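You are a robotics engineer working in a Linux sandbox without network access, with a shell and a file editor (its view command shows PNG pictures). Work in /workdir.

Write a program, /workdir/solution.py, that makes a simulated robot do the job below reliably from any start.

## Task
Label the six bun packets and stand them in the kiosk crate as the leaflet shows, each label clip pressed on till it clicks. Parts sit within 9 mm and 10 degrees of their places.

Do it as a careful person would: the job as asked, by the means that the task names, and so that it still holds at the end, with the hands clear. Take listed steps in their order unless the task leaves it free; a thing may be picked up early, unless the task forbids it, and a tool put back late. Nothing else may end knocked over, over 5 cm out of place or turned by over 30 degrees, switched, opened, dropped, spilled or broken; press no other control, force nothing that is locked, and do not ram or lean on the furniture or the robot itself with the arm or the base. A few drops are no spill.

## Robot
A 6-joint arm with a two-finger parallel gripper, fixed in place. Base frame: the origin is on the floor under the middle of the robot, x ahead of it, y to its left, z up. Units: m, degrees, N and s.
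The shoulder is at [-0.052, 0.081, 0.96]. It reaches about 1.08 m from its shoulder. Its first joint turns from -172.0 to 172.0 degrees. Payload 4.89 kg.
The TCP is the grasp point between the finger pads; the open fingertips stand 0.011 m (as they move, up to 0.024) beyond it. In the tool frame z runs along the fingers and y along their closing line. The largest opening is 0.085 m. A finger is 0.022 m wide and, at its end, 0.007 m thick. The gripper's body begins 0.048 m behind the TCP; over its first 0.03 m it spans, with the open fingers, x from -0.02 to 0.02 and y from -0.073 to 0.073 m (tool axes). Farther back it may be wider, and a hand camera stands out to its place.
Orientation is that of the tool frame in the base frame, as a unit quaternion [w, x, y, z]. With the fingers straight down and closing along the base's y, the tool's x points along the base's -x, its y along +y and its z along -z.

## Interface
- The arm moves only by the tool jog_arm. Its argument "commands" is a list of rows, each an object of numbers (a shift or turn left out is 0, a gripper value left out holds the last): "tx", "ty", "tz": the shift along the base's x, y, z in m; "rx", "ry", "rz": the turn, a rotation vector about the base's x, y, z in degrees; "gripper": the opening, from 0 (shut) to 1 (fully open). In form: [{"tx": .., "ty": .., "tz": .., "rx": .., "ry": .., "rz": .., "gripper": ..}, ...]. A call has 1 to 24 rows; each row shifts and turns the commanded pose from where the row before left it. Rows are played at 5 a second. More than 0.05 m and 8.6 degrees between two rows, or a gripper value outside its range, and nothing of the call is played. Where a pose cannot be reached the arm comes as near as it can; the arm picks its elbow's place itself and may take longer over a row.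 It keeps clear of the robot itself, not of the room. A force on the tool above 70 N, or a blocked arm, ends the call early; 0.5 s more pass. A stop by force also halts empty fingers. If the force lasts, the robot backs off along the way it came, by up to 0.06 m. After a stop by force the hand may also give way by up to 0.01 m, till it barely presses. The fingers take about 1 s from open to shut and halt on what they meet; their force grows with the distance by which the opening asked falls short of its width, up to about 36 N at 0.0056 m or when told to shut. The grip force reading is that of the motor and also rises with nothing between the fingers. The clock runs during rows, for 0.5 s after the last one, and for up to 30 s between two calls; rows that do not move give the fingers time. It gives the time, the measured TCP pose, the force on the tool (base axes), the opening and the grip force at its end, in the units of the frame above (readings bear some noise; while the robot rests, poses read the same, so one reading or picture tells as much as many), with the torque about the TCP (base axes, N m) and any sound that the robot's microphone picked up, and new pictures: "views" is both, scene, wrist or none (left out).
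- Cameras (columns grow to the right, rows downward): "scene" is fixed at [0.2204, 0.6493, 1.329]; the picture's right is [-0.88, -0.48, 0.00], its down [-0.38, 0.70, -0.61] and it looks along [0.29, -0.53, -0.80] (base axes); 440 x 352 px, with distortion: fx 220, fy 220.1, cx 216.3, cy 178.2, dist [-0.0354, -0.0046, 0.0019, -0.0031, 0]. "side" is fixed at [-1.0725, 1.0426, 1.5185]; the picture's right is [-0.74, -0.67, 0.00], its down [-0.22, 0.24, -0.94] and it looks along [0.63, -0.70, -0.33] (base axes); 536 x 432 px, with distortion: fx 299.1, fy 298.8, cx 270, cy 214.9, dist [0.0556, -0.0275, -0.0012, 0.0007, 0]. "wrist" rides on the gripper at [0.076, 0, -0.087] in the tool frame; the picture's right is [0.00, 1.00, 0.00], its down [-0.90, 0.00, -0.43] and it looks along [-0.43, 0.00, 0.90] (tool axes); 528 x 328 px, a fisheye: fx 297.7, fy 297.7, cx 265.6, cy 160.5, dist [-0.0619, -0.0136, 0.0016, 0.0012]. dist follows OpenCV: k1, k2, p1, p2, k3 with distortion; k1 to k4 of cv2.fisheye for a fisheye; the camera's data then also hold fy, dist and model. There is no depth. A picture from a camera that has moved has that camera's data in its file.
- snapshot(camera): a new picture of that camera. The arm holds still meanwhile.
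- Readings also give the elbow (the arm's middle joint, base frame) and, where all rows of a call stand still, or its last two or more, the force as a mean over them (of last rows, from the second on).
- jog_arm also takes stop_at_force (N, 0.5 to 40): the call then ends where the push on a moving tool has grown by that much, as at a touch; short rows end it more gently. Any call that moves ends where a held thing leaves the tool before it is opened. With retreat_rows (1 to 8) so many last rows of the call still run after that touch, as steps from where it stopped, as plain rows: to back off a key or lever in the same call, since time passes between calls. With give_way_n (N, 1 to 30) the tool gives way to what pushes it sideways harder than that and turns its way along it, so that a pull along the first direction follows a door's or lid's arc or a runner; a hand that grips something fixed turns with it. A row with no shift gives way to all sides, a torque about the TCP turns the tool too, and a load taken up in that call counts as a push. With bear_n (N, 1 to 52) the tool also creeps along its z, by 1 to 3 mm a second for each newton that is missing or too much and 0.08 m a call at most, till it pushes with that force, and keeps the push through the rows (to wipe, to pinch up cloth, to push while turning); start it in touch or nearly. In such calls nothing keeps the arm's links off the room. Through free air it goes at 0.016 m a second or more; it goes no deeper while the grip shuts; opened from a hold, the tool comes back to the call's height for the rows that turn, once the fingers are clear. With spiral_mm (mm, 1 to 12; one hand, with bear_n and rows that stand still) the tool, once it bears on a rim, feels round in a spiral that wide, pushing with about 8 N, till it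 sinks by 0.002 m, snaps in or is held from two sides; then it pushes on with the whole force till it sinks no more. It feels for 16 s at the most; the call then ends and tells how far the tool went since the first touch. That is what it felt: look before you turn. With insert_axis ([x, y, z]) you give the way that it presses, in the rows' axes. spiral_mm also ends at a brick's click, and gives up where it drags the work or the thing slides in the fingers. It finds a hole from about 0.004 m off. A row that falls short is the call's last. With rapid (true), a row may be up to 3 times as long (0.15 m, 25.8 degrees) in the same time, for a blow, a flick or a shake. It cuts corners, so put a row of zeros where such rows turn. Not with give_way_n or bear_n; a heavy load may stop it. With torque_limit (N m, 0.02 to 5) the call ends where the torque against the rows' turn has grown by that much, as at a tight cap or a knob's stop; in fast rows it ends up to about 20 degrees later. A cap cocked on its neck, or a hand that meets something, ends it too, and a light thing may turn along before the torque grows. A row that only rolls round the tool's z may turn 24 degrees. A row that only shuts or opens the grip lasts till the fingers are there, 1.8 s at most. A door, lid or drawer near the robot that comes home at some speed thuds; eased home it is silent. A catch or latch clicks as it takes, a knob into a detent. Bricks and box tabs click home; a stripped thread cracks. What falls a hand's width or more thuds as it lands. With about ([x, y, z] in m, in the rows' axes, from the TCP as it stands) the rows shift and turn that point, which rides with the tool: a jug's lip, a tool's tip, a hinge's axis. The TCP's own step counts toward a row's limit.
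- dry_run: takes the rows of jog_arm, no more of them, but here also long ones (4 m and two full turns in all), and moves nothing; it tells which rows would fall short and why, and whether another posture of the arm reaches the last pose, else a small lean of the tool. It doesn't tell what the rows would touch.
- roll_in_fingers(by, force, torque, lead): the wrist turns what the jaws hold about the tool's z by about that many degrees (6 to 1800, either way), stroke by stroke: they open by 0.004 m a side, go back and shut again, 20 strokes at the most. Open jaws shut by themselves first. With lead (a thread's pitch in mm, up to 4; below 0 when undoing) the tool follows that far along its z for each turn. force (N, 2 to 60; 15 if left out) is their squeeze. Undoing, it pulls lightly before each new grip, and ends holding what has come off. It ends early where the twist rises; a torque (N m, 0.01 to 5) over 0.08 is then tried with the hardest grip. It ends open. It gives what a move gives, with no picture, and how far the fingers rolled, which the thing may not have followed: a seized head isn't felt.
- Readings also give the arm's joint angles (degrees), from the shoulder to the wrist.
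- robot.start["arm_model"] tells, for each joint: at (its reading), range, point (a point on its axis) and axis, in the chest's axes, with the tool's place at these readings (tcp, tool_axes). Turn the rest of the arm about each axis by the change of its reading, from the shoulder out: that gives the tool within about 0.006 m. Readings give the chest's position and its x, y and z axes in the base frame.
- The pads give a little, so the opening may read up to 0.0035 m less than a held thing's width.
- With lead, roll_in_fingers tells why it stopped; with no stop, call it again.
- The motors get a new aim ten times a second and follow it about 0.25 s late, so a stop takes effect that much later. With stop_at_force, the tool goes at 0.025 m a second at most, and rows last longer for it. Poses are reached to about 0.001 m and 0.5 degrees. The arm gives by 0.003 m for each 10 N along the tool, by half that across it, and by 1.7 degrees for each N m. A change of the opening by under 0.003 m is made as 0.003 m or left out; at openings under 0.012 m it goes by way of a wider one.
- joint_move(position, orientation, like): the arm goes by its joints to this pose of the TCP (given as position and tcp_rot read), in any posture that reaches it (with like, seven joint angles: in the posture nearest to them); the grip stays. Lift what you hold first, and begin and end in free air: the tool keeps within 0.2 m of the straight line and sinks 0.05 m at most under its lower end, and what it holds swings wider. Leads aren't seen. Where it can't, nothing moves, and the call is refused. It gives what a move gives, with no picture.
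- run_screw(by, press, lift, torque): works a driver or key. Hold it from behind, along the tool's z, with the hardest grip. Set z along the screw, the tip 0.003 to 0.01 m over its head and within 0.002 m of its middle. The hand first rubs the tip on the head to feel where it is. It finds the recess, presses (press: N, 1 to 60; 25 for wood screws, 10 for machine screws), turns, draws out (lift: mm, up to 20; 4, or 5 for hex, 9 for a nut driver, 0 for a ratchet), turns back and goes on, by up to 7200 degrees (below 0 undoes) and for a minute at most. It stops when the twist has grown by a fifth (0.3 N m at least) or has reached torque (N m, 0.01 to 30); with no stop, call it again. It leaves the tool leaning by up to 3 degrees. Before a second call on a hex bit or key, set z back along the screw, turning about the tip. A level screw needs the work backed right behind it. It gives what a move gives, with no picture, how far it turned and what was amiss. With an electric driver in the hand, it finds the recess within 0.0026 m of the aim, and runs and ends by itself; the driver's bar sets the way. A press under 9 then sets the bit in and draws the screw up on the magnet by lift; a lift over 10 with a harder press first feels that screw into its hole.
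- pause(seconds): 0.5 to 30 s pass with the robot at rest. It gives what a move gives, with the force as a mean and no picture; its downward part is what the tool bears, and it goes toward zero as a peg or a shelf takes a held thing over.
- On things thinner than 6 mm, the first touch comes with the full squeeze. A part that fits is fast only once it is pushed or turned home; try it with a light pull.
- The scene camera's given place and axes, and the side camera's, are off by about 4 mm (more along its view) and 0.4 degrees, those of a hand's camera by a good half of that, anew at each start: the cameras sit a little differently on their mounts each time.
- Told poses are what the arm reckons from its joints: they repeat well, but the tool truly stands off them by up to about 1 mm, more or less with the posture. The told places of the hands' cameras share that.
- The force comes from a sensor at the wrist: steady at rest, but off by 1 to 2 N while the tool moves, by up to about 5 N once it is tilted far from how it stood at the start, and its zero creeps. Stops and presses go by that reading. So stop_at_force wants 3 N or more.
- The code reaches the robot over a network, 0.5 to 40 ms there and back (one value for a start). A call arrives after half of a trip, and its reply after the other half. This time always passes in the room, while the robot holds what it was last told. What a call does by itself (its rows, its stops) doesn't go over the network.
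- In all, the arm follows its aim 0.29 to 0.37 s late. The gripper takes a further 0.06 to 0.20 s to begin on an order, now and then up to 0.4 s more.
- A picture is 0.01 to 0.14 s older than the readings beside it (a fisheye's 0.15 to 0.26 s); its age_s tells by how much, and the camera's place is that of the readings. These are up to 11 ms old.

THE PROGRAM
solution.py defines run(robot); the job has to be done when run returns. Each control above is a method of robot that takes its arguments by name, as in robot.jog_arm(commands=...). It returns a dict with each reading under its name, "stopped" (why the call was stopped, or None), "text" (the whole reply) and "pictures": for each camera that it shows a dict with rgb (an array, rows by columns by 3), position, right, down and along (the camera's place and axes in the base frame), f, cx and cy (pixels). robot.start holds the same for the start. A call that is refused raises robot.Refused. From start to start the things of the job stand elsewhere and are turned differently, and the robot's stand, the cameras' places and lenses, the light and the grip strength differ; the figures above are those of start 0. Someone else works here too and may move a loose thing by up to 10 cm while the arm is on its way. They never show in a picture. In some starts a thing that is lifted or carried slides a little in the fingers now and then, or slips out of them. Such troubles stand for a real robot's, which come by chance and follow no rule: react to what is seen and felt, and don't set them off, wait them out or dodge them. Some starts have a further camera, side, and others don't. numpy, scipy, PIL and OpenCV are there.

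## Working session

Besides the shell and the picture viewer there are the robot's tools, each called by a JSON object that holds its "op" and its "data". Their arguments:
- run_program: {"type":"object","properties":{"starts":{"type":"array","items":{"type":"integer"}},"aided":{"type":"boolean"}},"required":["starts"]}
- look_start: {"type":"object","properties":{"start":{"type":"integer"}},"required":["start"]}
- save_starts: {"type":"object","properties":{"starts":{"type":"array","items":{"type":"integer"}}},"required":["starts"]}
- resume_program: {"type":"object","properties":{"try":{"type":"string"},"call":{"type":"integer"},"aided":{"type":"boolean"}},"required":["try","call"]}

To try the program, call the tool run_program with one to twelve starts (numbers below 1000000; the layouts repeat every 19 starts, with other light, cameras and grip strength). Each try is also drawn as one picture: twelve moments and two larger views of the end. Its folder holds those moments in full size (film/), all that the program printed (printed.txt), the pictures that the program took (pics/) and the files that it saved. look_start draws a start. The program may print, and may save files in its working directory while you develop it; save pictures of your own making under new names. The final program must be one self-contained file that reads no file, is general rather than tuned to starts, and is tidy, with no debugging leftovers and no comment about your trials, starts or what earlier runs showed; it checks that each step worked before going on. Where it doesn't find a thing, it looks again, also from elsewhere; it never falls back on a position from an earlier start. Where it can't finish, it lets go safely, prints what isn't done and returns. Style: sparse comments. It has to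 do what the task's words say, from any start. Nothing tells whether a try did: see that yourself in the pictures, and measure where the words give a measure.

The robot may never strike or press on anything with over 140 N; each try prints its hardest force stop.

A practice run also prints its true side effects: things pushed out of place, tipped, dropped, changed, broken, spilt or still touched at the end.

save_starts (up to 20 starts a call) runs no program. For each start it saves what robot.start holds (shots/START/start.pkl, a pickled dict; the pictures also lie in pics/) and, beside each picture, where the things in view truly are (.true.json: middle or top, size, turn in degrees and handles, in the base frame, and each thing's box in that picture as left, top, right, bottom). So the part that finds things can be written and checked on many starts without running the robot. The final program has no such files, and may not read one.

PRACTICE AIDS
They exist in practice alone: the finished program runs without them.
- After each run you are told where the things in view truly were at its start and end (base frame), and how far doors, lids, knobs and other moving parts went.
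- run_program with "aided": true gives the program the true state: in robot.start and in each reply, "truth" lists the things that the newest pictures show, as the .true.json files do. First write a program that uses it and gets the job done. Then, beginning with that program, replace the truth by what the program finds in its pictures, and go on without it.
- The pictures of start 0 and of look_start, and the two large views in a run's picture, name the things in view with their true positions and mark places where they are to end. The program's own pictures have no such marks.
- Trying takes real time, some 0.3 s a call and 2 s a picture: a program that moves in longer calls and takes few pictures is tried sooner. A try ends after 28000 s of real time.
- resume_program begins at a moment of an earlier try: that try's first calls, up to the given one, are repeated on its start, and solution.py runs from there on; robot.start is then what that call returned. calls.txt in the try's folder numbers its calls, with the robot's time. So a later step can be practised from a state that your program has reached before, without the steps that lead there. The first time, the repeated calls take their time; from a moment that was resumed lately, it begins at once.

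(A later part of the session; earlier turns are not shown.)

```bash
cd /workdir && cat src/f_job.py
```

```text
# ---------------------------------------------------------------- what stands where

# Camera positions about the crate, with the heading relative to its y and the pitch.
SURVEY = (((0.08, -0.14, 0.38), 40, 5), ((0.12, -0.2, 0.41), -15, 20), ((0.0, -0.2, 0.41), 0, 8),
          ((-0.05, -0.3, 0.31), 0, 0), ((-0.28, -0.2, 0.41), 0, 15), ((-0.15, -0.08, 0.38), -70, 5))
SEARCH_POINTS = ((-0.3, 0.1, 0), (0.22, 0, 0), (0, -0.16, 0), (0, 0.13, 0), (-0.55, 0.1, 0))
CELLS = {(x, y): (buns, colour) for buns, colour, y in ORDER for x in COLUMNS}


def fixtures(site, leaflet):
    """Room kept free for the tray rack, the label feeder and the leaflet."""
    return [Thing('grey', site, [box((0.4, 1.0), (0.02, 0.7), (-0.5, 1.2)),
                                 box((-0.61, -0.46), (-0.125, 0.025), (0, 0.08))]),
            Thing('paper', leaflet @ Pose(R=turn(X, -35)), [box((-0.215, 0.215), (0, 0.2), (0, 0.335))])]


class Scene:
    """The things on the table, kept up to date with the hand camera."""

    def __init__(self, arm):
        self.arm = arm
        self.site = self.crate = self.load = self.last_grip = None
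        self.rail, self.fixtures, self.loose = [], [], []
        self.placed, self.labelled = {}, {}
        self.zones, self.views, self.misses, self.failures = {}, [], [], 0

    def settled(self):
        return [thing for thing in (self.crate, *self.rail, *self.placed.values(), *self.labelled.values()) if thing]

    def things(self, *without):
        return [thing for thing in self.settled() + self.loose if thing not in without]

    def obstacles(self, *without):
        return self.things(*without) + self.fixtures

    def cell(self, key):
        return self.crate.pose @ Pose((*key, CRATE_FLOOR))

    def missing(self):
        kinds = [kind for pair in CELLS.values() for kind in pair]
        for thing in (*self.placed.values(), *self.labelled.values(), *self.loose):
            kinds.remove(thing.kind)
        return kinds

    def go(self, goal):
        body, obstacles = Body(self.arm.opening, self.load), self.obstacles()
        for slack, stops in itertools.product((0, 0.007, 0.014), ([], [neutral(goal.p)])):
            poses = [self.arm.pose, *stops, goal]
            legs = [route(a, b, body, obstacles, slack) for a, b in zip(poses, poses[1:])]
            if all(legs):
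                whole = self.arm.follow(sum(legs, []), 2 if self.load else 3)
                if not whole or np.linalg.norm(self.arm.pose.p - legs[-1][-1].p[-1]) > 0.01:
                    raise Trouble('the arm did not arrive')
                return
        raise Trouble('there is no clear way')

    def look_from(self, eye, heading, pitch):
        axes = hand_axes(heading, pitch)
        self.go(Pose(eye - axes @ LENS, axes))
        return self.arm.look(self.zones)

    def look_at_crate(self, eye, heading, pitch):
        return self.look_from(self.crate.pose(eye), self.crate.pose.yaw + 90 + heading, pitch)

    def look_around(self, point, sides):
        """Views of the point from those of the sides that the arm can get to."""
        views, body = [], Body(self.arm.opening)
        for side in sides:
            heading = bearing(point - SHOULDER) + side
            for pitch in (5, 20, 35):
                axes = hand_axes(heading, pitch)
                gaze = axes @ (-0.25, 0, 0.97)
                eye = point + gaze * (TABLE_TOP + 0.32 - point[2]) / gaze[2]
                goal = Pose(eye - axes @ LENS, axes)
                ways = route(self.arm.pose, goal, body, self.obstacles())
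                if ways and ways[-1].drawn_in < 0.02 and np.linalg.norm(ways[-1].p[-1] - goal.p) < 0.02 \
                        and ways[-1].gaps(body, self.obstacles())[-1] > 0.02:
                    views.append(self.look_from(eye, heading, pitch))
                    break
        return views

    def locate_crate(self):
        for heading in (55, 20, 85, -15, 40, 5, 70, -45):
            pose = spot_crate(self.look_from(0.47 * direction(heading) + 1.22 * Z, heading, 22))
            if pose:
                self.site, self.crate = pose, Thing('wood', pose, CRATE_SHAPE)
                self.fixtures = fixtures(pose, pose @ Pose((0, 0.15, 0)))
                self.zones = colour_zones(pose, pose, None)
                return
        raise Trouble('the crate is not in sight')

    def track_crate(self):
        before = self.crate.pose
        score, pose = match_crate(self.views, before.p, before.yaw + np.arange(-30, 31, 2))
        if score < 0.25:
            self.crate = None
            raise Trouble('the crate is not where it was')
        pose = fit_crate(pose, self.views, self.things(self.crate), calibrate=not self.rail)[0]
        self.crate = self.crate.at(pose)
        for thing in (*self.placed.values(), *self.labelled.values()):
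            thing.pose = pose @ before.inv() @ thing.pose

    def doubts(self, thing):
        """How often a grip has failed where a packet's fin is taken to be."""
        return sum(np.linalg.norm(thing.top - miss) < 0.03 for miss in self.misses if thing.kind in BUN_KINDS)

    def sort_out(self):
        """Finds the packets that stand in their cells, and the packets and clips that stand as before."""
        views, before, rail = self.views, self.loose, self.rail
        self.loose, self.rail = [], []

        def as_before(thing):
            unmoved = any(old.kind == thing.kind and old.standing and apart(old, thing) < 0.012 for old in before)
            return not before or (unmoved and not self.doubts(thing))

        self.loose = list(filter(as_before, find_clips(views, self.site, self.missing(), self.things())))
        self.rail = [rail_under(self.loose)] if len(self.loose) > 3 else rail
        for key, (kind, _) in CELLS.items():
            if key not in self.placed and kind in self.missing():
                packet = find_in_cell(kind, self.cell(key), views, self.things())
                if packet:
                    self.placed[key] = packet
        wanted = [kind for kind in self.missing() if kind in BUN_KINDS]
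        self.loose += filter(as_before, find_packets(views, self.site, wanted, self.things()))

    def survey(self):
        if not self.crate:
            self.locate_crate()
        self.arm.grip(FULL_OPENING)
        self.views = [self.look_at_crate(*place) for place in SURVEY]
        self.track_crate()
        leaflet = find_leaflet(self.views, self.site, self.settled())
        self.fixtures, self.zones = fixtures(self.site, leaflet), colour_zones(self.site, self.crate.pose, leaflet)
        for view in self.views:
            view.expect(self.zones)
        self.sort_out()
        self.search()

    def search(self):
        """Looks for the missing things where their colour shows, and takes more views while it shows nowhere."""
        points, tried = list(self.site(SEARCH_POINTS)), []
        if self.last_grip:
            points.insert(0, np.append(self.last_grip.p[:2], TABLE_TOP))
        while self.missing():
            leads = ((kind, spot) for kind in dict.fromkeys(self.missing())
                     for spot in colour_spots(kind, self.views, self.site, self.things(), self.fixtures)
                     if not any(kind == other and np.linalg.norm(spot - old) < 0.06 for other, old in tried))
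            lead = next(leads, None) if len(tried) < 10 else None
            if lead:
                if not self.examine(*lead):
                    tried.append(lead)
            elif points:
                self.views += self.look_around(points.pop(0), (30, -30))
            else:
                return

    def examine(self, kind, spot):
        """Looks at the spot from all sides; True if a thing of the kind lies there."""
        views, known = self.look_around(spot, (0, 50, 110, -50, -110)), self.things()
        views += self.views[:len(SURVEY)] if len(views) < 4 else []
        stray = find_stray(kind, spot, views, known)
        if not stray:
            return False
        in_crate = (np.abs(self.crate.pose.local(stray.middle)[:2]) < CRATE_SOLID.max(0)[:2]).all()
        alikes = look_alikes(stray, TABLE_TOP + CRATE_FLOOR * in_crate, known)
        alikes.sort(key=lambda t: (self.doubts(t), not t.standing, -top_sign(t, views, known)))
        self.loose += alikes[:1]
        return bool(alikes)

    def confirm(self, view, *without):
        """Trouble if the view shows that a waiting packet has been moved."""
        load = [self.load.at(view.hand @ self.load.pose)] if self.load else []
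        for thing in self.loose:
            if thing.kind in BUN_KINDS and thing.standing and thing not in without:
                match, pixels = agreement(thing, [view], self.things(thing) + load)
                if pixels > 400 and match < 0.3:
                    raise Trouble(f'a {thing.name} has been moved')

    def confirm_crate(self, view):
        load = self.load.at(view.hand @ self.load.pose)
        pose, hits, marks = fit_crate(self.crate.pose, [view], self.things(self.crate) + [load])
        if marks > 15 and (hits < 0.72 * marks or np.linalg.norm(pose.p - self.crate.pose.p) > 0.0035):
            raise Trouble('the crate has been moved')

    def sight(self, thing, view):
        """The standing thing's pose in a fresh view; Trouble if it is not where it was."""
        others, seen = self.things(thing), thing
        if thing in self.placed.values():
            others.append(Thing(thing.kind, thing.pose, LOWER_BUNS))
            seen = Thing(thing.kind, thing.pose, UPPER_BUNS)
        now = fit(seen, [view], others, STANDING)
        match, pixels = agreement(now, [view], others)
        aside = np.linalg.norm(np.cross(unit(seen.middle - view.camera.p), now.middle - seen.middle))
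        if not pixels or (match > 0.35 and aside < 0.014):
            return now.pose
        # One poor view does not outweigh surveys that keep showing the thing there.
        if self.failures > 1:
            return thing.pose
        self.placed = {key: packet for key, packet in self.placed.items() if packet is not thing}
        raise Trouble(f'a {thing.name} has been moved')

    def free_spots(self, thing, R=np.eye(3)):
        """Poses of the thing on the bare table within easy reach, each with a cost."""
        grid = level_grid(self.site, (-0.7, 0.4), (-0.3, 0.35), 0, 0.01)
        bare = ndimage.uniform_filter(evidence(self.views, 'table', grid, self.things()), 15)
        grid, bare = grid[::2, ::2].reshape(-1, 3), bare[::2, ::2].ravel()
        room = np.min([distances(grid + z * Z, self.obstacles(thing)) for z in (0.01, 0.05)], 0)
        far = np.linalg.norm((grid - SHOULDER)[:, :2], axis=1)
        costs = 500 * np.maximum(0.11 - room, 0) + 40 * (1 - bare) + 200 * np.maximum(far - 0.83, 0)
        costs += 200 * np.maximum(-0.13 - self.site.local(grid)[:, 1], 0)
        costs[(room < 0.075) | (bare < 0.7) | (far > 0.93)] = np.inf
        rest = Pose(-thing.at(Pose(R=R)).lowest * Z, R)
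        angles = (-30, 0, 30, 150, 180, 210) if thing.kind in BUN_KINDS else range(0, 360, 30)
        return [(upright(grid[i], bearing(grid[i] - SHOULDER) + angle) @ rest, costs[i] + 0.05 * abs(wrap(angle, 180)))
                for i in ranked(costs, 60) for angle in angles]

    def lying_spots(self, clip):
        """Poses of the clip lying on a free spot from which the hand can stand it up."""
        spots, others = self.free_spots(clip, clip.pose.R), self.obstacles(clip)
        stands = self.free_spots(clip)

        def rated(places, pinch):
            return rate([place @ pinch.grip for place, _ in places], pinch, others, TABLE_TOP)

        costs = np.min([rated(spots, pinch) + rated(stands, pinch).min() for pinch in RIGHTING if pinch.cost == 6], 0)
        return [(spot, cost + 2 * more) for (spot, cost), more in zip(spots, costs) if np.isfinite(more)]


# ---------------------------------------------------------------- the job

class Job(Scene):
    def __init__(self, robot):
        super().__init__(Arm(robot))
        self.origin, self.wary = None, False

    def holding(self):
        return self.load is not None and self.arm.opening > 0.0009

    def approach(self, plan):
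        """Looks once more from close by, and brings the open fingers round the thing."""
        arm, thing = self.arm, plan.thing
        arm.grip(plan.pinch.opening)
        self.go(plan.hover)
        view = arm.look(self.zones)
        if self.wary:
            self.confirm(view, thing)
        if thing.standing:
            pose = self.sight(thing, view)
            # From a slanting view the distance is less sure than that of the survey.
            if -view.hand.R[2, 2] > np.cos(np.radians(22)):
                thing.pose = pose
        arm.move(plan.hover)
        if arm.move(plan.pick, stop_at_force=5):
            arm.trim(plan.pick)
        elif np.linalg.norm(arm.pose.p - plan.pick.p) > 0.003:
            self.back_off(plan, 'the fingers met something')

    def back_off(self, plan, reason):
        self.misses.append(plan.thing.top)
        self.arm.grip(plan.pinch.opening)
        self.arm.move(self.arm.pose.shifted(plan.hover.p - plan.pick.p))
        raise Trouble(reason)

    def take(self, plan):
        arm, thing = self.arm, plan.thing
        self.approach(plan)
        arm.grip(0)
        width = 0.002 if thing.kind in BUN_KINDS else max(plan.pinch.width, 0.008)
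        if not 0.45 * width < arm.opening < width + 0.004:
            self.back_off(plan, f'the grip missed a {thing.name}')
        self.loose.remove(thing)
        self.load, self.origin, self.misses = plan.load, plan.pick if thing.standing else plan.above(0), []

    def tip_up(self, plan):
        """Stands a fallen packet up between loose fingers: a firm grip would lever it against the table."""
        self.approach(plan)
        self.misses.append(plan.thing.top)
        self.arm.follow([plan.arc], 2, stop_at_force=7)
        self.arm.grip(0.04)
        self.arm.move(self.arm.pose.shifted(-HOVER * self.arm.pose.R[:, 2]))

    def carry(self, plan, rise):
        """Brings the load above its place; returns the tool's pose there, allowing for a slide in the fingers."""
        self.go(plan.above(rise))
        view = self.arm.look(self.zones)
        if not self.holding():
            raise Trouble('something slipped out of the fingers')
        if self.wary:
            self.confirm(view)
            self.confirm_crate(view)
        expected, others = self.load.at(view.hand @ self.load.pose), self.things()
        seen = fit(expected, [view], others, IN_FINGERS)
        if agreement(seen, [view], others)[0] > agreement(expected, [view], others)[0] + 0.1:
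            self.load = self.load.at(view.hand.inv() @ seen.pose)
        return (plan.place @ self.load.pose.inv()).shifted(rise * Z)

    def lower(self, depth):
        """Straight down till a touch; returns how far the tool went."""
        top, steps = self.arm.pose.p[2], int(np.ceil(depth / 0.003))
        self.arm.play([row(-depth / steps * Z)] * steps, stop_at_force=4)
        return top - self.arm.pose.p[2]

    def let_go(self):
        thing = self.load.at(self.arm.pose @ self.load.pose)
        self.arm.grip(min(self.arm.opening + 0.022, FULL_OPENING))
        self.load = None
        self.arm.move(self.arm.pose.shifted(HOVER * Z))
        return thing

    def set_down(self, plan, rise):
        above = self.carry(plan, rise)
        self.arm.trim(above)
        if self.lower(rise + 0.015) < rise - 0.024:
            self.arm.move(above)
            raise Trouble(f'a {plan.thing.name} did not go all the way down')
        thing = self.let_go()
        return thing.at(upright((*thing.pose.p[:2], plan.place.p[2]), thing.pose.yaw))

    def plans_aside(self, thing):
        """Plans that stand the thing up or on a free spot, the plainest first; None for one that can't be."""
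        others, spots = self.obstacles(thing), self.free_spots(thing)
        if thing.kind in CLIP_KINDS and spots:
            for pinches in STANDING_UP + [RIGHTING] * (not thing.standing):
                yield plan_transfer(thing, pinches, spots, others, HOVER)
            for pinches in [] if thing.standing else LAYING_DOWN:
                yield plan_transfer(thing, pinches, self.lying_spots(thing), others, HOVER)
        elif thing.standing:
            for pinches in (SKEWED, SQUARE):
                yield plan_transfer(thing, pinches, spots, others, HOVER)
        elif thing.kind in BUN_KINDS:
            yield plan_tipping(thing, others)
            if abs(thing.pose.R[2, 1]) < 0.3 or thing.lowest > TABLE_TOP + 0.004:
                yield plan_transfer(thing, SIDELONG, spots, others, HOVER)

    def set_aside(self, thing):
        """Stands the thing up, or on a free spot; False if the arm can't."""
        plan = next(filter(None, self.plans_aside(thing)), None)
        if isinstance(plan, Tipping):
            self.tip_up(plan)
        elif plan:
            self.take(plan)
            self.loose.append(self.set_down(plan, HOVER))
        else:
            self.misses += [] if thing.standing else [thing.top]
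            return False
        if not thing.standing:
            self.survey()
        return True

    def plan_into_cell(self, packet, key):
        places = [(self.cell(key), 0), (self.cell(key) @ HALF_TURN, 0)]
        return plan_transfer(packet, SQUARE, places, self.obstacles(packet), CELL_RISE)

    def plan_onto_fin(self, clip, key):
        clip.pose = facing(clip.pose, self.crate.pose)
        places = [(self.placed[key].pose @ Pose((0, 0, CLIP_HOME)), 0)]
        plans = (plan_transfer(clip, pinches, places, self.obstacles(clip), HOVER) for pinches in ON_FACES)
        return next(filter(None, plans), None)

    def choose(self, kind, planner, key):
        """The best plan for a thing of the kind. Where there is none, it or a packet near it is first set aside."""
        for _ in range(6):
            mine = [thing for thing in self.loose if thing.kind == kind]
            if not mine:
                raise Trouble(f'no {NAMES[kind]} is in sight')
            plans = [planner(thing, key) for thing in mine if thing.standing]
            if any(plans):
                return min(filter(None, plans), key=lambda plan: plan.cost)
            near = {thing: min(apart(thing, other) for other in mine) for thing in self.loose if thing.kind in (kind, *BUN_KINDS)}
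            if not any(self.set_aside(thing) for thing in sorted(near, key=near.get) if near[thing] < 0.25):
                break
        raise Trouble(f'no {NAMES[kind]} can be reached')

    def gather(self):
        """Brings nearer those packets that can't go straight into their row, before the crate fills."""
        for packet in sorted(self.loose, key=lambda thing: np.linalg.norm(thing.pose.p - SHOULDER)):
            keys = [key for key in CELLS if CELLS[key][0] == packet.kind and key not in self.placed]
            if keys and packet in self.loose and not (packet.standing and any(self.plan_into_cell(packet, key) for key in keys)):
                self.set_aside(packet)

    def fill(self, key):
        plan = self.choose(CELLS[key][0], self.plan_into_cell, key)
        self.take(plan)
        packet = self.set_down(plan, CELL_RISE)
        self.placed[key] = packet.at(facing(packet.pose, self.crate.pose))

    def straddle(self, above, across):
        """Lowers the clip over the fin till it meets its catch."""
        for side in (0, 0.004, -0.004, 0.008, -0.008):
            self.arm.trim(above.shifted(side * across))
            if self.lower(HOVER + 0.005) > HOVER - 0.017:
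                return
            self.arm.move(above.shifted(side * across))
        raise Trouble('a clip did not go over its fin')

    def push(self, clicks, limit):
        """Presses down in small steps till a click, the force or the clip's sliding; then eases off."""
        arm, depth = self.arm, 0.0
        top, rest = arm.pose.p[2], arm.force[2]
        while arm.clicks == clicks and arm.force[2] - rest < limit and top - arm.pose.p[2] < 0.008 and depth < 0.04:
            arm.play([row(-0.003 * Z), row(), row()])
            depth += 0.003
        arm.play([row((depth - top + arm.pose.p[2]) * Z), row()])

    def label(self, key):
        arm, packet = self.arm, self.placed[key]
        arm.grip(FULL_OPENING)
        view = self.look_at_crate((key[0], key[1] - 0.19, 0.28), 0, 20)
        if self.wary:
            self.confirm(view)
        packet.pose = packet.pose @ Pose(packet.pose.local(self.sight(packet, view).p) * X)
        plan = self.choose(CELLS[key][1], self.plan_onto_fin, key)
        self.take(plan)
        above, clicks = self.carry(plan, HOVER), arm.clicks
        self.straddle(above, plan.place.R[:, 1])
        touch = arm.pose
        for shift, limit in ((0, 22), (0.003, 22), (-0.003, 22), (0.006, 22), (-0.006, 22), (0, 32), (0.009, 22), (-0.009, 22)):
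            if arm.clicks == clicks and (shift or limit > 22):
                arm.move(arm.pose.shifted(0.004 * Z))
                arm.trim(touch.shifted(shift * plan.place.R[:, 0] + 0.004 * Z))
                self.lower(0.012)
            self.push(clicks, limit)
            if arm.clicks > clicks:
                self.labelled[key] = self.let_go().at(plan.place)
                return
        arm.move(above)
        raise Trouble('a clip did not click')

    def free_hand(self):
        """Puts back what the hand still holds, or else stands it on what is below."""
        self.last_grip = self.arm.pose
        try:
            if self.holding():
                self.go(self.origin.shifted(HOVER * Z))
                self.arm.trim(self.origin.shifted(HOVER * Z))
        except Trouble:
            self.last_grip = self.arm.pose
        try:
            if self.holding():
                self.lower(max(self.arm.pose.p[2] - self.origin.p[2], 0) + 0.015)
                self.loose.append(self.let_go())
        except Trouble:
            pass
        self.load = None

    def open_steps(self):
        return [(step, (x, y)) for _, _, y in ORDER for step, done in ((self.fill, self.placed), (self.label, self.labelled))
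                for x in COLUMNS if (x, y) not in done]

    def work(self):
        """Takes the steps in order. After a trouble it frees the hand, surveys the table anew and tries again."""
        stale = True
        while self.open_steps():
            try:
                self.wary = not stale
                if stale:
                    self.survey()
                    self.gather()
                step, key = self.open_steps()[0]
                step(key)
                self.failures, stale = 0, False
            except Trouble as trouble:
                self.free_hand()
                self.failures, stale = self.failures + 1, True
                if self.failures == 7:
                    return print(f'Stopped: {trouble}.')

    def finish(self):
        """Takes the hand clear and tells what is not done."""
        try:
            self.arm.grip(FULL_OPENING)
            views = [self.look_at_crate(*place) for place in SURVEY[2:4]] if self.crate else []
        except Trouble:
            views = []
        for (x, y), kinds in CELLS.items():
            for kind, thing in zip(kinds, (self.placed.get((x, y)), self.labelled.get((x, y)))):
                match, pixels = agreement(thing, views, self.things(thing)) if thing else (0, 0)
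                if not thing or (pixels > 400 and match < 0.15):
                    print(f"Not done: the {NAMES[kind]} on the {'right' if x > 0 else 'left'} is not in its place.")


def run(robot):
    job = Job(robot)
    job.work()
    job.finish()
```

```bash
cd /workdir && cat src/c_reach.py src/d_arm.py
```

```text
# ---------------------------------------------------------------- the arm's geometry

SHOULDER = np.array([0.06, 0.0, 0.96])
UPPER_ARM, FOREARM, WRIST_SIDE, WRIST_OUT, HAND_LENGTH = 0.425, 0.392, 0.134, 0.1, 0.242
JOINT_LOW = np.radians([-90, -90, 10, -60, 25, -172])
JOINT_HIGH = np.radians([115, 107, 146, 268, 155, 172])
LONGEST = 0.8132


def dot(a, b):
    return (a * b).sum(-1)


def arm_plane(swing):
    ahead = np.stack([np.cos(swing), np.sin(swing), 0 * swing], -1)
    return ahead, np.cross(Z, ahead)


def solve_joints(p, R):
    """Joint angles for tool positions and axes (elbow up), and the shift that they are beyond reach."""
    along = R[..., 2]
    wrist = p - HAND_LENGTH * along - SHOULDER
    span = np.maximum(np.hypot(wrist[..., 0], wrist[..., 1]), WRIST_SIDE)
    swing = np.arctan2(wrist[..., 1], wrist[..., 0]) - np.arcsin(WRIST_SIDE / span)
    ahead, left = arm_plane(swing)
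    out = unit(np.cross(along, left))
    end = wrist - WRIST_OUT * out
    x, z = dot(end, ahead), end[..., 2]
    elbow = np.arccos(np.clip((x * x + z * z - UPPER_ARM ** 2 - FOREARM ** 2) / (2 * UPPER_ARM * FOREARM), -1, 1))
    lift = np.arctan2(x, z) - np.arctan2(FOREARM * np.sin(elbow), UPPER_ARM + FOREARM * np.cos(elbow))
    bend = lift + elbow + np.pi / 2 - np.arctan2(dot(out, ahead), out[..., 2])
    lean = np.arccos(np.clip(dot(along, left), -1, 1))
    spin = np.arctan2(dot(out, R[..., 1]), -dot(out, R[..., 0]))
    joints = np.stack([swing, lift, elbow, bend, lean, spin], -1)
    beyond = np.maximum(x - np.sqrt(np.maximum(LONGEST ** 2 - z * z, 0)), 0)
    return joints, beyond[..., None] * ahead


def in_range(joints):
    """Within the joints' limits and clear of the robot's body."""
    swing, lift, elbow, _, lean, _ = np.degrees(np.moveaxis(joints, -1, 0))
    clear = ((swing < 15) | (lift > np.maximum(-13, 0.4 * swing - 42))) & ((elbow < 110) | (lean < 145))
    return clear & ((joints > JOINT_LOW) & (joints < JOINT_HIGH)).all(-1)


def arm_balls(joints):
    """Centres of balls that cover the forearm and the wrist."""
    swing, lift, elbow, bend = np.moveaxis(joints, -1, 0)[:4]
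    ahead, left = arm_plane(swing)

    def in_plane(angle):
        return np.sin(angle)[..., None] * ahead + np.cos(angle)[..., None] * Z

    forearm, out = in_plane(lift + elbow), in_plane(lift + elbow + np.pi / 2 - bend)
    end = SHOULDER + UPPER_ARM * in_plane(lift) + FOREARM * forearm
    return np.stack([end - back * forearm for back in (0.06, 0.12, 0.18, 0.25)]
                    + [end + side * left for side in (-0.015, 0.035, 0.085)]
                    + [end + WRIST_SIDE * left + far * out for far in (-0.015, 0.045, 0.11)], -2)


def distances(points, things):
    least = np.full(points.shape[:-1], 0.2)
    for thing in things:
        local = thing.pose.local(points)
        for part in thing.bulk:
            out = np.maximum(part.min(0) - local, local - part.max(0))
            least = np.minimum(least, np.sqrt(dot(np.maximum(out, 0), out)) + np.minimum(out.max(-1), 0))
    return least


class Body:
    """The hand at some opening, and what it holds, as balls in the tool frame."""

    def __init__(self, opening, load=None):
        half, tip = opening / 2, fingertip(opening)
        balls = [(0, 0, -z, 0.046) for z in (0.13, 0.18, 0.225, 0.26)]
        for s in (-1, 1):
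            balls += [(x, s * (half + 0.0045), tip - z, 0.005) for x in (-0.007, 0, 0.007) for z in (0.004, 0.014, 0.026)]
            balls += [(x, s * (half + y), tip - z, radius) for x in (-0.007, 0.007)
                      for y, z, radius in ((0.008, 0.037, 0.009), (0.006, 0.05, 0.011), (0.02, 0.051, 0.011))]
            balls += [(0, s * (half / 2 + 0.03), tip - 0.068, 0.021), (0, s * 0.02, -0.09, 0.04),
                      (0.085, s * 0.012, -0.105, 0.03)]
        if load:
            balls += [(*point, 0) for point in load.rim]
        self.centres, self.radii = np.array(balls)[:, :3], np.array(balls)[:, 3]

    def placed(self, p, R, joints):
        arm = arm_balls(joints)
        centres = np.concatenate([p[:, None] + self.centres @ R.transpose(0, 2, 1), arm], 1)
        return centres, np.append(self.radii, [0.046] * arm.shape[1])

    def lowest(self, p, R):
        centres, radii = self.placed(p, R, solve_joints(p, R)[0])
        return (centres[..., 2] - radii).min(1)

    def gaps(self, p, R, things):
        """Least distance to the things at each of the tool poses."""
        centres, radii = self.placed(p, R, solve_joints(p, R)[0])
        return (distances(centres, things) - radii).min(1)


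class Way:
    """A dense run of tool poses, drawn in toward the shoulder where the arm is too short."""

    def __init__(self, p, R):
        self.p, self.R = p, R
        for _ in range(3):
            joints, beyond = solve_joints(self.p, R)
            self.p = self.p - beyond
        self.drawn_in = np.abs(self.p - p).max()
        inside, steps = in_range(joints), np.abs(np.diff(joints, axis=0))
        self.possible = steps.sum() < 1e-6 or (inside[inside.argmax():].all() and steps.max() < 0.6)

    def __getitem__(self, i):
        return Pose(self.p[i], self.R[i])

    def gaps(self, body, things):
        return body.gaps(self.p, self.R, things)


def shares(distance, angle):
    return np.linspace(0, 1, 2 + int(max(distance / 0.012, angle / 0.04)))[:, None]


def straight(a, b):
    s = shares(np.linalg.norm(b.p - a.p), np.linalg.norm(a.turn_to(b)))
    return Way(a.p + s * (b.p - a.p), Rotation.from_rotvec(s * a.turn_to(b)).as_matrix() @ a.R)


def sweep(a, b, long_way, body, floor):
    """Round the shoulder from a to b, turning about the upright, with all of the body above the floor."""
    spin = np.radians(wrap(bearing(b.R[:, 1]) - bearing(a.R[:, 1])))
    spin -= long_way * np.sign(spin) * 2 * np.pi
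    rest = Rotation.from_matrix(turn(Z, -np.degrees(spin)) @ b.R @ a.R.T).as_rotvec()
    s = shares(1.1 * np.linalg.norm(b.p - a.p), abs(spin) + np.linalg.norm(rest))
    R = (Rotation.from_rotvec(s * spin * Z) * Rotation.from_rotvec(s * rest)).as_matrix() @ a.R
    ends = np.array([(np.hypot(*d[:2]), np.radians(bearing(d)), d[2]) for d in (a.p - SHOULDER, b.p - SHOULDER)])
    radius, angle, height = (ends[0] + s * (ends[1] - ends[0])).T
    p = SHOULDER + np.stack([radius * np.cos(angle), radius * np.sin(angle), height], 1)
    return Way(p + np.maximum(floor - body.lowest(p, R), 0)[:, None] * Z, R)


def neutral(point):
    """An easy pose of the hand, high between the shoulder and the point."""
    heading = bearing(point - SHOULDER)
    return Pose(SHOULDER + 0.6 * direction(heading) + 0.15 * Z, hand_axes(heading))


def route(start, goal, body, things, slack=0.0):
    """Up, across above all standing packets, and down; None if no such way is clear."""

    def raised(pose, floor):
        return pose.shifted(max(0, floor - body.lowest(pose.p[None], pose.R[None])[0]) * Z)

    def nearer(pose, radius):
        out = (pose.p - SHOULDER) * (1, 1, 0)
        return pose.shifted(-unit(out) * max(0, np.linalg.norm(out) - radius))

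    def clear(way, margin, *ends):
        gaps = way.gaps(body, things)
        return way.possible and gaps.min() + slack > min([margin] + [gaps[end] - 0.004 for end in ends])

    for height, radius in ((0.195, 1.2), (0.195, 0.82), (0.23, 0.72), (0.28, 0.55)):
        floor = TABLE_TOP + height
        up, down = straight(start, raised(start, floor)), straight(raised(goal, floor), goal)
        if not (clear(up, 0.008, 0) and clear(down, 0.008, -1)):
            return None
        a, b = nearer(up[-1], radius), nearer(down[0], radius)
        inward, outward = straight(up[-1], a), straight(b, down[0])
        if clear(inward, 0.02, 0) and clear(outward, 0.02, -1):
            for long_way in (0, 1):
                across = sweep(a, b, long_way, body, floor)
                if across.possible and clear(across, 0.02, 0, -1):
                    return [up, inward, across, outward, down]
    return None


# ---------------------------------------------------------------- moving the arm

def row(shift=(0, 0, 0), rotation=(0, 0, 0)):
    return dict(zip(('tx', 'ty', 'tz', 'rx', 'ry', 'rz'), map(float, [*shift, *np.degrees(rotation)])))


class Arm:
    def __init__(self, robot):
        self.robot, self.lens, self.clicks = robot, None, 0
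        self.note(robot.start)

    def note(self, reply):
        w, *xyz = reply['tcp_rot']
        self.pose = Pose(reply['position'], Rotation.from_quat([*xyz, w]).as_matrix())
        self.opening = float(np.clip(reply['grip_width'], 0, FULL_OPENING))
        self.force = np.array(reply.get('mean force') or reply['wrist_force'], float)
        self.stopped, self.text = reply.get('stopped'), reply.get('text', '')
        self.clicks += bool(re.search('heard:.*(snap|click)', self.text))

    def play(self, rows, **options):
        """Plays the rows; False if they were cut short."""
        for i in range(0, len(rows), 24):
            try:
                self.note(self.robot.jog_arm(commands=rows[i:i + 24], **options))
            except self.robot.Refused as refusal:
                raise Trouble(f'a move was refused ({refusal})') from None
            if 'left the tool' in self.text:
                raise Trouble('something slipped out of the fingers')
            if self.stopped:
                return False
        return True

    def grip(self, opening):
        self.play([dict(row(), gripper=opening / FULL_OPENING), row()])

    def follow(self, ways, stride=3, **options):
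        rows, last = [], self.pose
        for way in ways:
            if np.linalg.norm(way.p[-1] - last.p) + np.linalg.norm(last.turn_to(way[-1])) < 0.0003:
                continue
            for i in [*range(stride, len(way.p) - 1, stride), -1]:
                shift, rotation = way.p[i] - last.p, last.turn_to(way[i])
                parts = 1 + int(max(np.linalg.norm(shift) / 0.048, np.linalg.norm(rotation) / 0.145))
                rows += [row(shift / parts, rotation / parts)] * parts
                last = way[i]
            rows.append(row())
        return self.play(rows, **options)

    def move(self, goal, **options):
        return self.follow([straight(self.pose, goal)], stride=1, **options)

    def trim(self, goal):
        for _ in range(2):
            if np.linalg.norm(goal.p - self.pose.p) > 0.0006 or np.linalg.norm(self.pose.turn_to(goal)) > 0.005:
                self.move(goal)

    def look(self, zones):
        self.play([row()])
        picture = self.robot.snapshot(camera='wrist')['pictures']['wrist']
        self.lens = self.lens or Lens(picture)
        return View(picture, self.lens, self.pose, self.opening, zones)
```

```bash
cd /workdir && cat src/b_vision.py
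```

```text
# ---------------------------------------------------------------- pictures

# Weight, then mean, spread and correlations of log(R/G), log(B/G) and log brightness, all
# relative to the table top.
COLOURS = (
    ('table', 1.5, (0.00, 0.00, -0.01), (0.045, 0.025, 0.20), (0.16, -0.12, 0.02)),
    ('grey', 0.7, (0.14, 0.12, -0.97), (0.036, 0.057, 0.56), (0.17, 0.29, 0.49)),
    ('grey', 0.7, (0.13, 0.04, -0.34), (0.028, 0.032, 0.28), (0.39, 0.16, 0.36)),
    ('paper', 1.0, (0.20, 0.17, 0.70), (0.020, 0.028, 0.22), (-0.17, -0.23, 0.20)),
    ('pink', 1.0, (0.39, 0.25, 0.63), (0.077, 0.024, 0.11), (0.18, -0.27, 0.10)),
    ('wood', 0.6, (0.44, -0.25, -0.25), (0.057, 0.096, 0.31), (-0.88, -0.57, 0.60)),
    ('wood', 0.5, (0.38, -0.15, 0.32), (0.029, 0.055, 0.22), (-0.65, -0.57, 0.23)),
    ('wood', 0.1, (0.31, -0.02, 0.05), (0.035, 0.050, 0.28), (-0.60, 0.00, 0.00)),
    ('cocoa', 0.4, (0.28, -0.01, -0.70), (0.075, 0.040, 0.18), (-0.03, 0.00, 0.35)),
    ('cocoa', 0.7, (0.43, -0.02, -0.52), (0.069, 0.085, 0.23), (-0.54, -0.42, 0.51)),
    ('sugared', 0.2, (0.24, 0.01, -0.04), (0.028, 0.034, 0.21), (-0.23, -0.01, 0.32)),
    ('sugared', 0.3, (0.26, 0.02, 0.25), (0.028, 0.045, 0.22), (-0.69, -0.38, 0.56)),
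    ('sugared', 0.5, (0.25, 0.06, 0.62), (0.025, 0.045, 0.18), (-0.74, -0.39, 0.41)),
    ('golden', 0.6, (0.54, -0.49, -0.37), (0.075, 0.205, 0.19), (-0.76, 0.12, -0.21)),
    ('golden', 0.4, (0.61, -0.43, -0.12), (0.045, 0.144, 0.17), (-0.72, -0.48, 0.51)),
    ('red', 1.0, (1.06, 0.23, -0.19), (0.235, 0.149, 0.30), (0.79, -0.32, 0.16)),
    ('green', 1.0, (-0.43, -0.28, -0.24), (0.155, 0.102, 0.33), (0.73, 0.50, 0.85)),
    ('blue', 1.0, (-0.14, 0.64, -0.05), (0.110, 0.105, 0.31), (-0.86, 0.44, -0.19)),
)


def colour_features(rgb):
    logs = np.log(cv2.GaussianBlur(rgb.astype(np.float32), (0, 0), 0.8) + 10)
    red, green, blue = np.moveaxis(logs, -1, 0)
    return np.stack([red - green, blue - green, logs.mean(-1)], -1)


def table_colour(features, where):
    a, b, light = np.moveaxis(features, -1, 0)
    greenish = where & (a < -0.09) & (a > -0.42) & (b < -0.08) & (b > -0.45) & (light > 4.15)
    return np.median(features[greenish], 0) if greenish.mean() > 0.015 else None


def classify(features, expected):
    odds = {}
    for name, weight, mean, spread, (ab, al, bl) in COLOURS:
        cov = np.outer(spread, spread) * np.array([[1, ab, al], [ab, 1, bl], [al, bl, 1]])
        root = np.linalg.cholesky(np.linalg.inv(cov)).astype(np.float32)
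        distance = (((features - np.float32(mean)) @ root) ** 2).sum(-1)
        odds[name] = odds.get(name, 0) + weight * np.prod(np.diag(root)) * (1 + distance / 6) ** -4.5
    for name, where in expected.items():
        odds[name] = odds[name] * np.where(where, 1, 0.002)
    total = sum(odds.values())
    chance = {name: (value / total).astype(np.float32) for name, value in odds.items()}
    for names, gap in ((BUN_KINDS, 3), (CLIP_KINDS, 9), (('paper',), 15)):
        for name in names:
            chance[name] = cv2.morphologyEx(chance[name], cv2.MORPH_CLOSE, np.ones((gap, gap), np.uint8))
    return chance


def outline(points, eye, rays):
    """Angle by which each ray passes outside the convex hull of the points (negative inside)."""
    sights = unit(points - eye)
    axis = unit(sights.mean(0))
    plane = np.linalg.svd(axis[None])[2][1:]
    flat = sights @ plane.T / np.maximum(sights @ axis, 0.02)[:, None]
    ring = sights[cv2.convexHull(flat.astype(np.float32), returnPoints=False)[:, 0]]
    normals = np.cross(ring, np.roll(ring, -1, 0))
    normals = unit(normals[np.linalg.norm(normals, axis=1) > 2e-4])
    return (rays @ (normals * -np.sign(normals @ axis)[:, None]).T).max(-1)


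def silhouette(thing, eye, rays):
    return np.min([outline(thing.pose(part), eye, rays) for part in thing.look], 0)


def entry(pose, part, eye, rays):
    """Distance along each ray to the part's bounding box."""
    start, along = pose.local(eye), rays @ pose.R + 1e-12
    return np.minimum((part.min(0) - start) / along, (part.max(0) - start) / along).max(-1)


class Lens:
    """The hand camera's fisheye, and what is learnt about its mounting and colour cast."""

    def __init__(self, picture):
        self.f = np.array([picture['f'], picture.get('fy', picture['f'])])
        self.c = np.array([picture['cx'], picture['cy']])
        self.k = np.append(np.asarray(picture['dist'], float)[3::-1], 1.0)
        self.size = np.array(picture['rgb'].shape[1::-1])
        flat = (np.dstack(np.meshgrid(*map(np.arange, self.size))) - self.c) / self.f
        angle = radius = np.linalg.norm(flat, axis=-1, keepdims=True) + 1e-9
        for _ in range(12):
            angle = radius / np.polyval(self.k, angle ** 2)
        self.rays = np.dstack([flat / radius * np.sin(angle), np.cos(angle)])
        self.lit = radius[..., 0] < 0.95
        self.mount = Pose()
        self.cast = np.float32([-0.22, -0.23, 4.7])

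    def project(self, points):
        radius = np.hypot(points[..., 0], points[..., 1]) + 1e-12
        angle = np.minimum(np.arctan2(radius, points[..., 2]), 1.5)
        scale = angle * np.polyval(self.k, angle ** 2) / radius
        return points[..., :2] * scale[..., None] * self.f + self.c


class View:
    def __init__(self, picture, lens, hand, opening, zones):
        u, _, vt = np.linalg.svd(np.array([picture[k] for k in ('right', 'down', 'along')]).T)
        self.told, self.lens, self.hand = Pose(picture['position'], u @ vt), lens, hand
        self.rgb = np.asarray(picture['rgb'])
        self.light = np.log(cv2.GaussianBlur(self.rgb[..., 0].astype(np.float32), (0, 0), 0.7) + 10)
        self.features = colour_features(self.rgb)
        self.expect(zones)
        self.clear = lens.lit.copy()
        corners = [self.project(hand(dense(part))) for part in finger_shape(opening)]
        fingers = np.zeros(self.clear.shape, np.uint8)
        for pixels in corners:
            cv2.fillConvexPoly(fingers, cv2.convexHull(pixels.round().astype(np.int32)), 1)
        self.clear &= cv2.dilate(fingers, np.ones((7, 7), np.uint8)) == 0

    def expect(self, zones):
        """Sorts the pixels into colours; the zones tell where alone some of these can be."""
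        rays = self.lens.rays @ self.camera.R.T
        expected = {name: outline(corners, self.camera.p, rays) < 0.015 for name, corners in zones.items()}
        expected['grey'] = expected['blue'] = self.rgb.min(-1) < 215
        cast = table_colour(self.features, expected.get('table', self.lens.lit))
        if cast is not None:
            self.lens.cast = cast
        self.chance = classify(self.features - self.lens.cast, expected)

    @property
    def camera(self):
        return self.told @ self.lens.mount

    def project(self, points):
        return self.lens.project(self.camera.local(points))

    def sample(self, image, points):
        pixels = self.project(points)
        return ndimage.map_coordinates(image.astype(np.float32), [pixels[..., 1], pixels[..., 0]], order=1)

    def hidden(self, things, rays, depths, kind=None):
        """Rays that meet one of the things before their depth, or any thing of the given kind."""
        eye = self.camera.p
        out = np.zeros(len(rays), bool)
        for thing in things:
            for part in thing.look:
                points = thing.pose(part)
                axis = unit(points.mean(0) - eye)
                near = np.flatnonzero(rays @ axis > (unit(points - eye) @ axis).min() - 0.01)
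                if len(near):
                    covers = outline(points, eye, rays[near]) < 2.5 / self.lens.f[0]
                    before = entry(thing.pose, part, eye, rays[near]) < depths[near]
                    out[near] |= covers & (before | (thing.kind == kind))
        return out


def dense(part):
    return np.vstack([part, ((part[:, None] + part[None]) / 2).reshape(-1, 3)])


# ---------------------------------------------------------------- fitting things to pictures

class Patch:
    """The pixels of one view in and around a thing that nothing else hides."""

    def __init__(self, view, thing, others, margin, stride):
        camera, self.f = view.camera, view.lens.f[0]
        pixels = view.project(thing.pose(np.vstack(thing.look)))
        low = np.clip(pixels.min(0) - margin - 3, 0, view.lens.size).astype(int)
        high = np.clip(pixels.max(0) + margin + 3, 0, view.lens.size).astype(int)
        window = np.s_[low[1]:high[1]:stride, low[0]:high[0]:stride]
        clear = view.clear[window]
        self.eye, self.stride = camera.p, stride
        self.rays, self.seen = view.lens.rays[window][clear] @ camera.R.T, view.chance[thing.kind][window][clear]
        if len(self.seen):
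            self.keep(self.distance(thing) < margin)
        centres = np.array([thing.pose(part.mean(0)) for part in thing.look]) - self.eye
        depths = np.linalg.norm(centres, axis=1)[np.argmax(self.rays @ unit(centres).T, 1)]
        self.keep(~view.hidden(others, self.rays, depths, thing.kind))

    def keep(self, chosen):
        self.rays, self.seen = self.rays[chosen], self.seen[chosen]

    def distance(self, thing):
        return silhouette(thing, self.eye, self.rays) * self.f


def patches(thing, views, others, margin, stride):
    found = (Patch(view, thing, others, margin, stride) for view in views)
    return [patch for patch in found if len(patch.seen) * stride ** 2 > 150]


# How far each of x, y, z (m) and the turns about them (rad) may move in a fit; 0 holds it.
STANDING = (0.02, 0.02, 0, 0, 0, 0.5)
IN_FINGERS = (0.02, 0, 0, 0, 0, 0)
ANY_WAY = (0.03, 0.03, 0.03, 0.6, 0.6, 0.6)


def fit(thing, views, others, freedom, blurs=(4.0, 2.0, 1.0)):
    """Moves the thing till its silhouette covers the pixels of its colour in all views."""
    basis = np.diag(freedom)[np.flatnonzero(freedom)]
    state = np.zeros(len(basis))

    def posed(values):
        return thing.at(thing.pose.nudged(values @ basis))

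    for blur in blurs:
        parts = patches(posed(state), views, others, 3 + 4 * blur, 1 + int(blur / 1.5))
        for part in parts:
            part.keep(part.distance(posed(state)) > -3 - 4 * blur)
        parts = [part for part in parts if len(part.seen)]
        if not parts:
            break
        seen = np.concatenate([part.seen for part in parts])

        def offsets(values):
            return np.concatenate([part.distance(posed(values)) for part in parts])

        for _ in range(6):
            distance = offsets(state)
            slopes = np.array([offsets(state + 0.01 * e) - distance for e in np.eye(len(state))]) / 0.01
            model = 1 / (1 + np.exp(np.clip(1.5 * distance / blur, -30, 30)))
            jacobian = slopes * (-1.5 / blur * model * (1 - model))
            step = np.linalg.solve(jacobian @ jacobian.T + 2 * np.eye(len(state)), jacobian @ (seen - model) - 2 * state)
            state = state + step
            if np.abs(step).max() < 0.004:
                break
    return posed(state)


def agreement(thing, views, others):
    """How well the silhouette matches its colour (0 to 1), and how many pixels of it show."""
    inner, outer = [np.zeros(0)], [np.zeros(0)]
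    for patch in patches(thing, views, others, 7, 1):
        distance = patch.distance(thing)
        inner.append(patch.seen[distance < -1.5])
        outer.append(patch.seen[distance > 2.5])
    inner, outer = np.concatenate(inner), np.concatenate(outer)
    if len(inner) < 40:
        return 0.0, 0
    return max(0.0, inner.mean() - outer.sum() / (len(outer) + 20)), len(inner)


def evidence(views, kind, points, others=()):
    """Mean chance that the views show the colour at the points."""
    flat = points.reshape(-1, 3)
    total, weight = np.zeros(len(flat)), np.full(len(flat), 0.3)
    for view in views:
        sights = flat - view.camera.p
        shows = view.sample(view.clear, flat)
        shows[view.hidden(others, unit(sights), np.linalg.norm(sights, axis=1) - 0.015, kind)] = 0
        total += shows * view.sample(cv2.GaussianBlur(view.chance[kind], (0, 0), 2), flat)
        weight += shows
    return (total / weight).reshape(points.shape[:-1])


def peaks(score, size, count):
    tops = np.argwhere((score == ndimage.maximum_filter(score, size)) & (score > 0))
    return [tuple(t) for t in sorted(tops, key=lambda t: -score[tuple(t)])[:count]]


def level_grid(frame, xs, ys, z, step):
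    x, y = np.meshgrid(np.arange(*xs, step), np.arange(*ys, step), indexing='ij')
    return frame(np.stack([x, y, np.full_like(x, z)], -1))


# ---------------------------------------------------------------- the crate

# Bright top faces of the rim and dividers: the axis they run along, offset, width, half length, height.
CRATE_STRIPS = (
    [(1, s * 0.1391, 0.012, 0.092, CRATE_RIM) for s in (-1, 1)]
    + [(0, s * 0.1042, 0.008, 0.13, CRATE_RIM) for s in (-1, 1)]
    + [(0, s * 0.036, 0.015, 0.12, DIVIDERS) for s in (-1, 1)]
    + [(1, 0.0, 0.01, 0.09, DIVIDERS)])


def match_crate(views, centre, yaws):
    """The pose within 12 cm of the centre at which the crate's strips lie on bright lines, and its score."""
    step, best = 0.0025, (0, None)
    for yaw in yaws:
        frame = upright((*centre[:2], TABLE_TOP), yaw)
        grids = {z: level_grid(frame, (-0.28, 0.28), (-0.25, 0.25), z, step) for z in (CRATE_RIM, DIVIDERS)}
        flats = {z: np.array([view.sample(np.where(view.clear, view.light, np.nan), grid) for view in views])
                 for z, grid in grids.items()}
        score = 0
        for along, offset, width, half, height in CRATE_STRIPS:
            flat, beside = flats[height], int(round((width / 2 + 0.003) / step))
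            ridge = np.minimum(*[flat - np.roll(flat, s * beside, 2 - along) for s in (-1, 1)])
            ridge = np.nansum(np.clip(ridge, -0.05, 0.2), 0) / (np.isfinite(ridge).sum(0) + 0.5)
            line = ndimage.uniform_filter1d(ridge, int(2 * half / step), along)
            score = score + np.roll(line, -int(round(offset / step)), 1 - along)
        score[np.linalg.norm((grids[DIVIDERS] - frame.p)[..., :2], axis=-1) > 0.125] = 0
        if score.max() > best[0]:
            best = score.max(), upright(grids[DIVIDERS].reshape(-1, 3)[score.argmax()] - DIVIDERS * Z, yaw)
    return best


def spot_crate(view):
    """The crate's rough pose: wood of its size with table around it, and with its rim and dividers."""
    grid = level_grid(Pose(), (-0.8, 1.3), (-1.2, 1.3), TABLE_TOP + 0.05, 0.01)
    wood = ndimage.uniform_filter(evidence([view], 'wood', grid), 19)
    around = ndimage.uniform_filter(evidence([view], 'table', grid), 55)
    for spot in peaks((wood > 0.2) * wood * np.minimum(around, 0.3), 30, 3):
        score, pose = match_crate([view], grid[spot], bearing(grid[spot]) - np.arange(2, 180, 3))
        if score > 0.25:
            pose, hits, marks = fit_crate(pose, [view])
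            if hits > max(70, 0.75 * marks):
                return pose
    return None


def strip_middles(view, pose, others, reach):
    """Points on the crate's strips, their sideways direction, and the pixels where their middles show."""
    step, found = 0.00025, []
    for along, offset, width, half, height in CRATE_STRIPS:
        side = np.eye(3)[1 - along]
        line = np.linspace(-half, half, 18)[:, None] * np.eye(3)[along] + offset * side + height * Z
        shifts = np.arange(-reach - width / 2, reach + width / 2 + step / 2, step)
        across = pose(line[:, None] + shifts[:, None] * side)
        slope = ndimage.gaussian_filter1d(view.sample(view.light, across), 2, axis=1, order=1) / step
        gap = int(round(width / step))
        rise, fall = np.maximum(slope[:, :-gap], 0), np.maximum(-slope[:, gap:], 0)
        score = np.sqrt((rise + 4) * (fall + 4))
        best = score.argmax(1)
        sights = pose(line) - view.camera.p
        depths = np.linalg.norm(sights, axis=1) - 0.012
        good = (view.sample(view.clear, across).min(1) > 0.99) & (score.max(1) > 22)
        good &= ~view.hidden([*others, Thing('wood', pose, CRATE_SHAPE[:4])], unit(sights), depths)
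        middles = line + (shifts[best] + width / 2)[:, None] * side
        found.append((line[good], np.tile(side, (good.sum(), 1)), view.project(pose(middles[good]))))
    return [np.vstack(column) for column in zip(*found)]


def fit_crate(pose, views, others=(), calibrate=False):
    """Refines the crate's pose; with views from several sides also the camera's mounting."""
    lens = views[0].lens
    spread = np.array([0.05, 0.05, 0.0002, 0.2, 0.002, 0.002, 0.004] + [0.004] * 3)
    if not calibrate:
        spread = np.array([0.05, 0.05, 1e-5, 0.2])
    misses = np.zeros(0)
    for reach in (0.012, 0.007, 0.004, 0.003):
        marks = [strip_middles(view, pose, others, reach) for view in views]
        across = []
        for view, (points, sides, _) in zip(views, marks):
            along = unit(view.project(pose(points + 0.001 * np.cross(Z, sides))) - view.project(pose(points)))
            across.append(along[:, ::-1] * (1, -1))

        def unpack(values):
            v = values * spread
            return pose.nudged([*v[:3], 0, 0, v[3]]), Pose().nudged(v[4:]) if calibrate else lens.mount

        def residuals(values):
            crate, mount = unpack(values)
            errors = [((lens.project((view.told @ mount).local(crate(points))) - pixels) * normal).sum(1)
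                      for view, (points, _, pixels), normal in zip(views, marks, across)]
            return np.concatenate(errors + [values])

        result = least_squares(residuals, np.zeros(len(spread)), loss='cauchy', f_scale=100 * reach + 0.2)
        pose, lens.mount = unpack(result.x)
        misses = np.abs(result.fun[:-len(spread)])
    return pose, int((misses < 1.0).sum()), len(misses)
```

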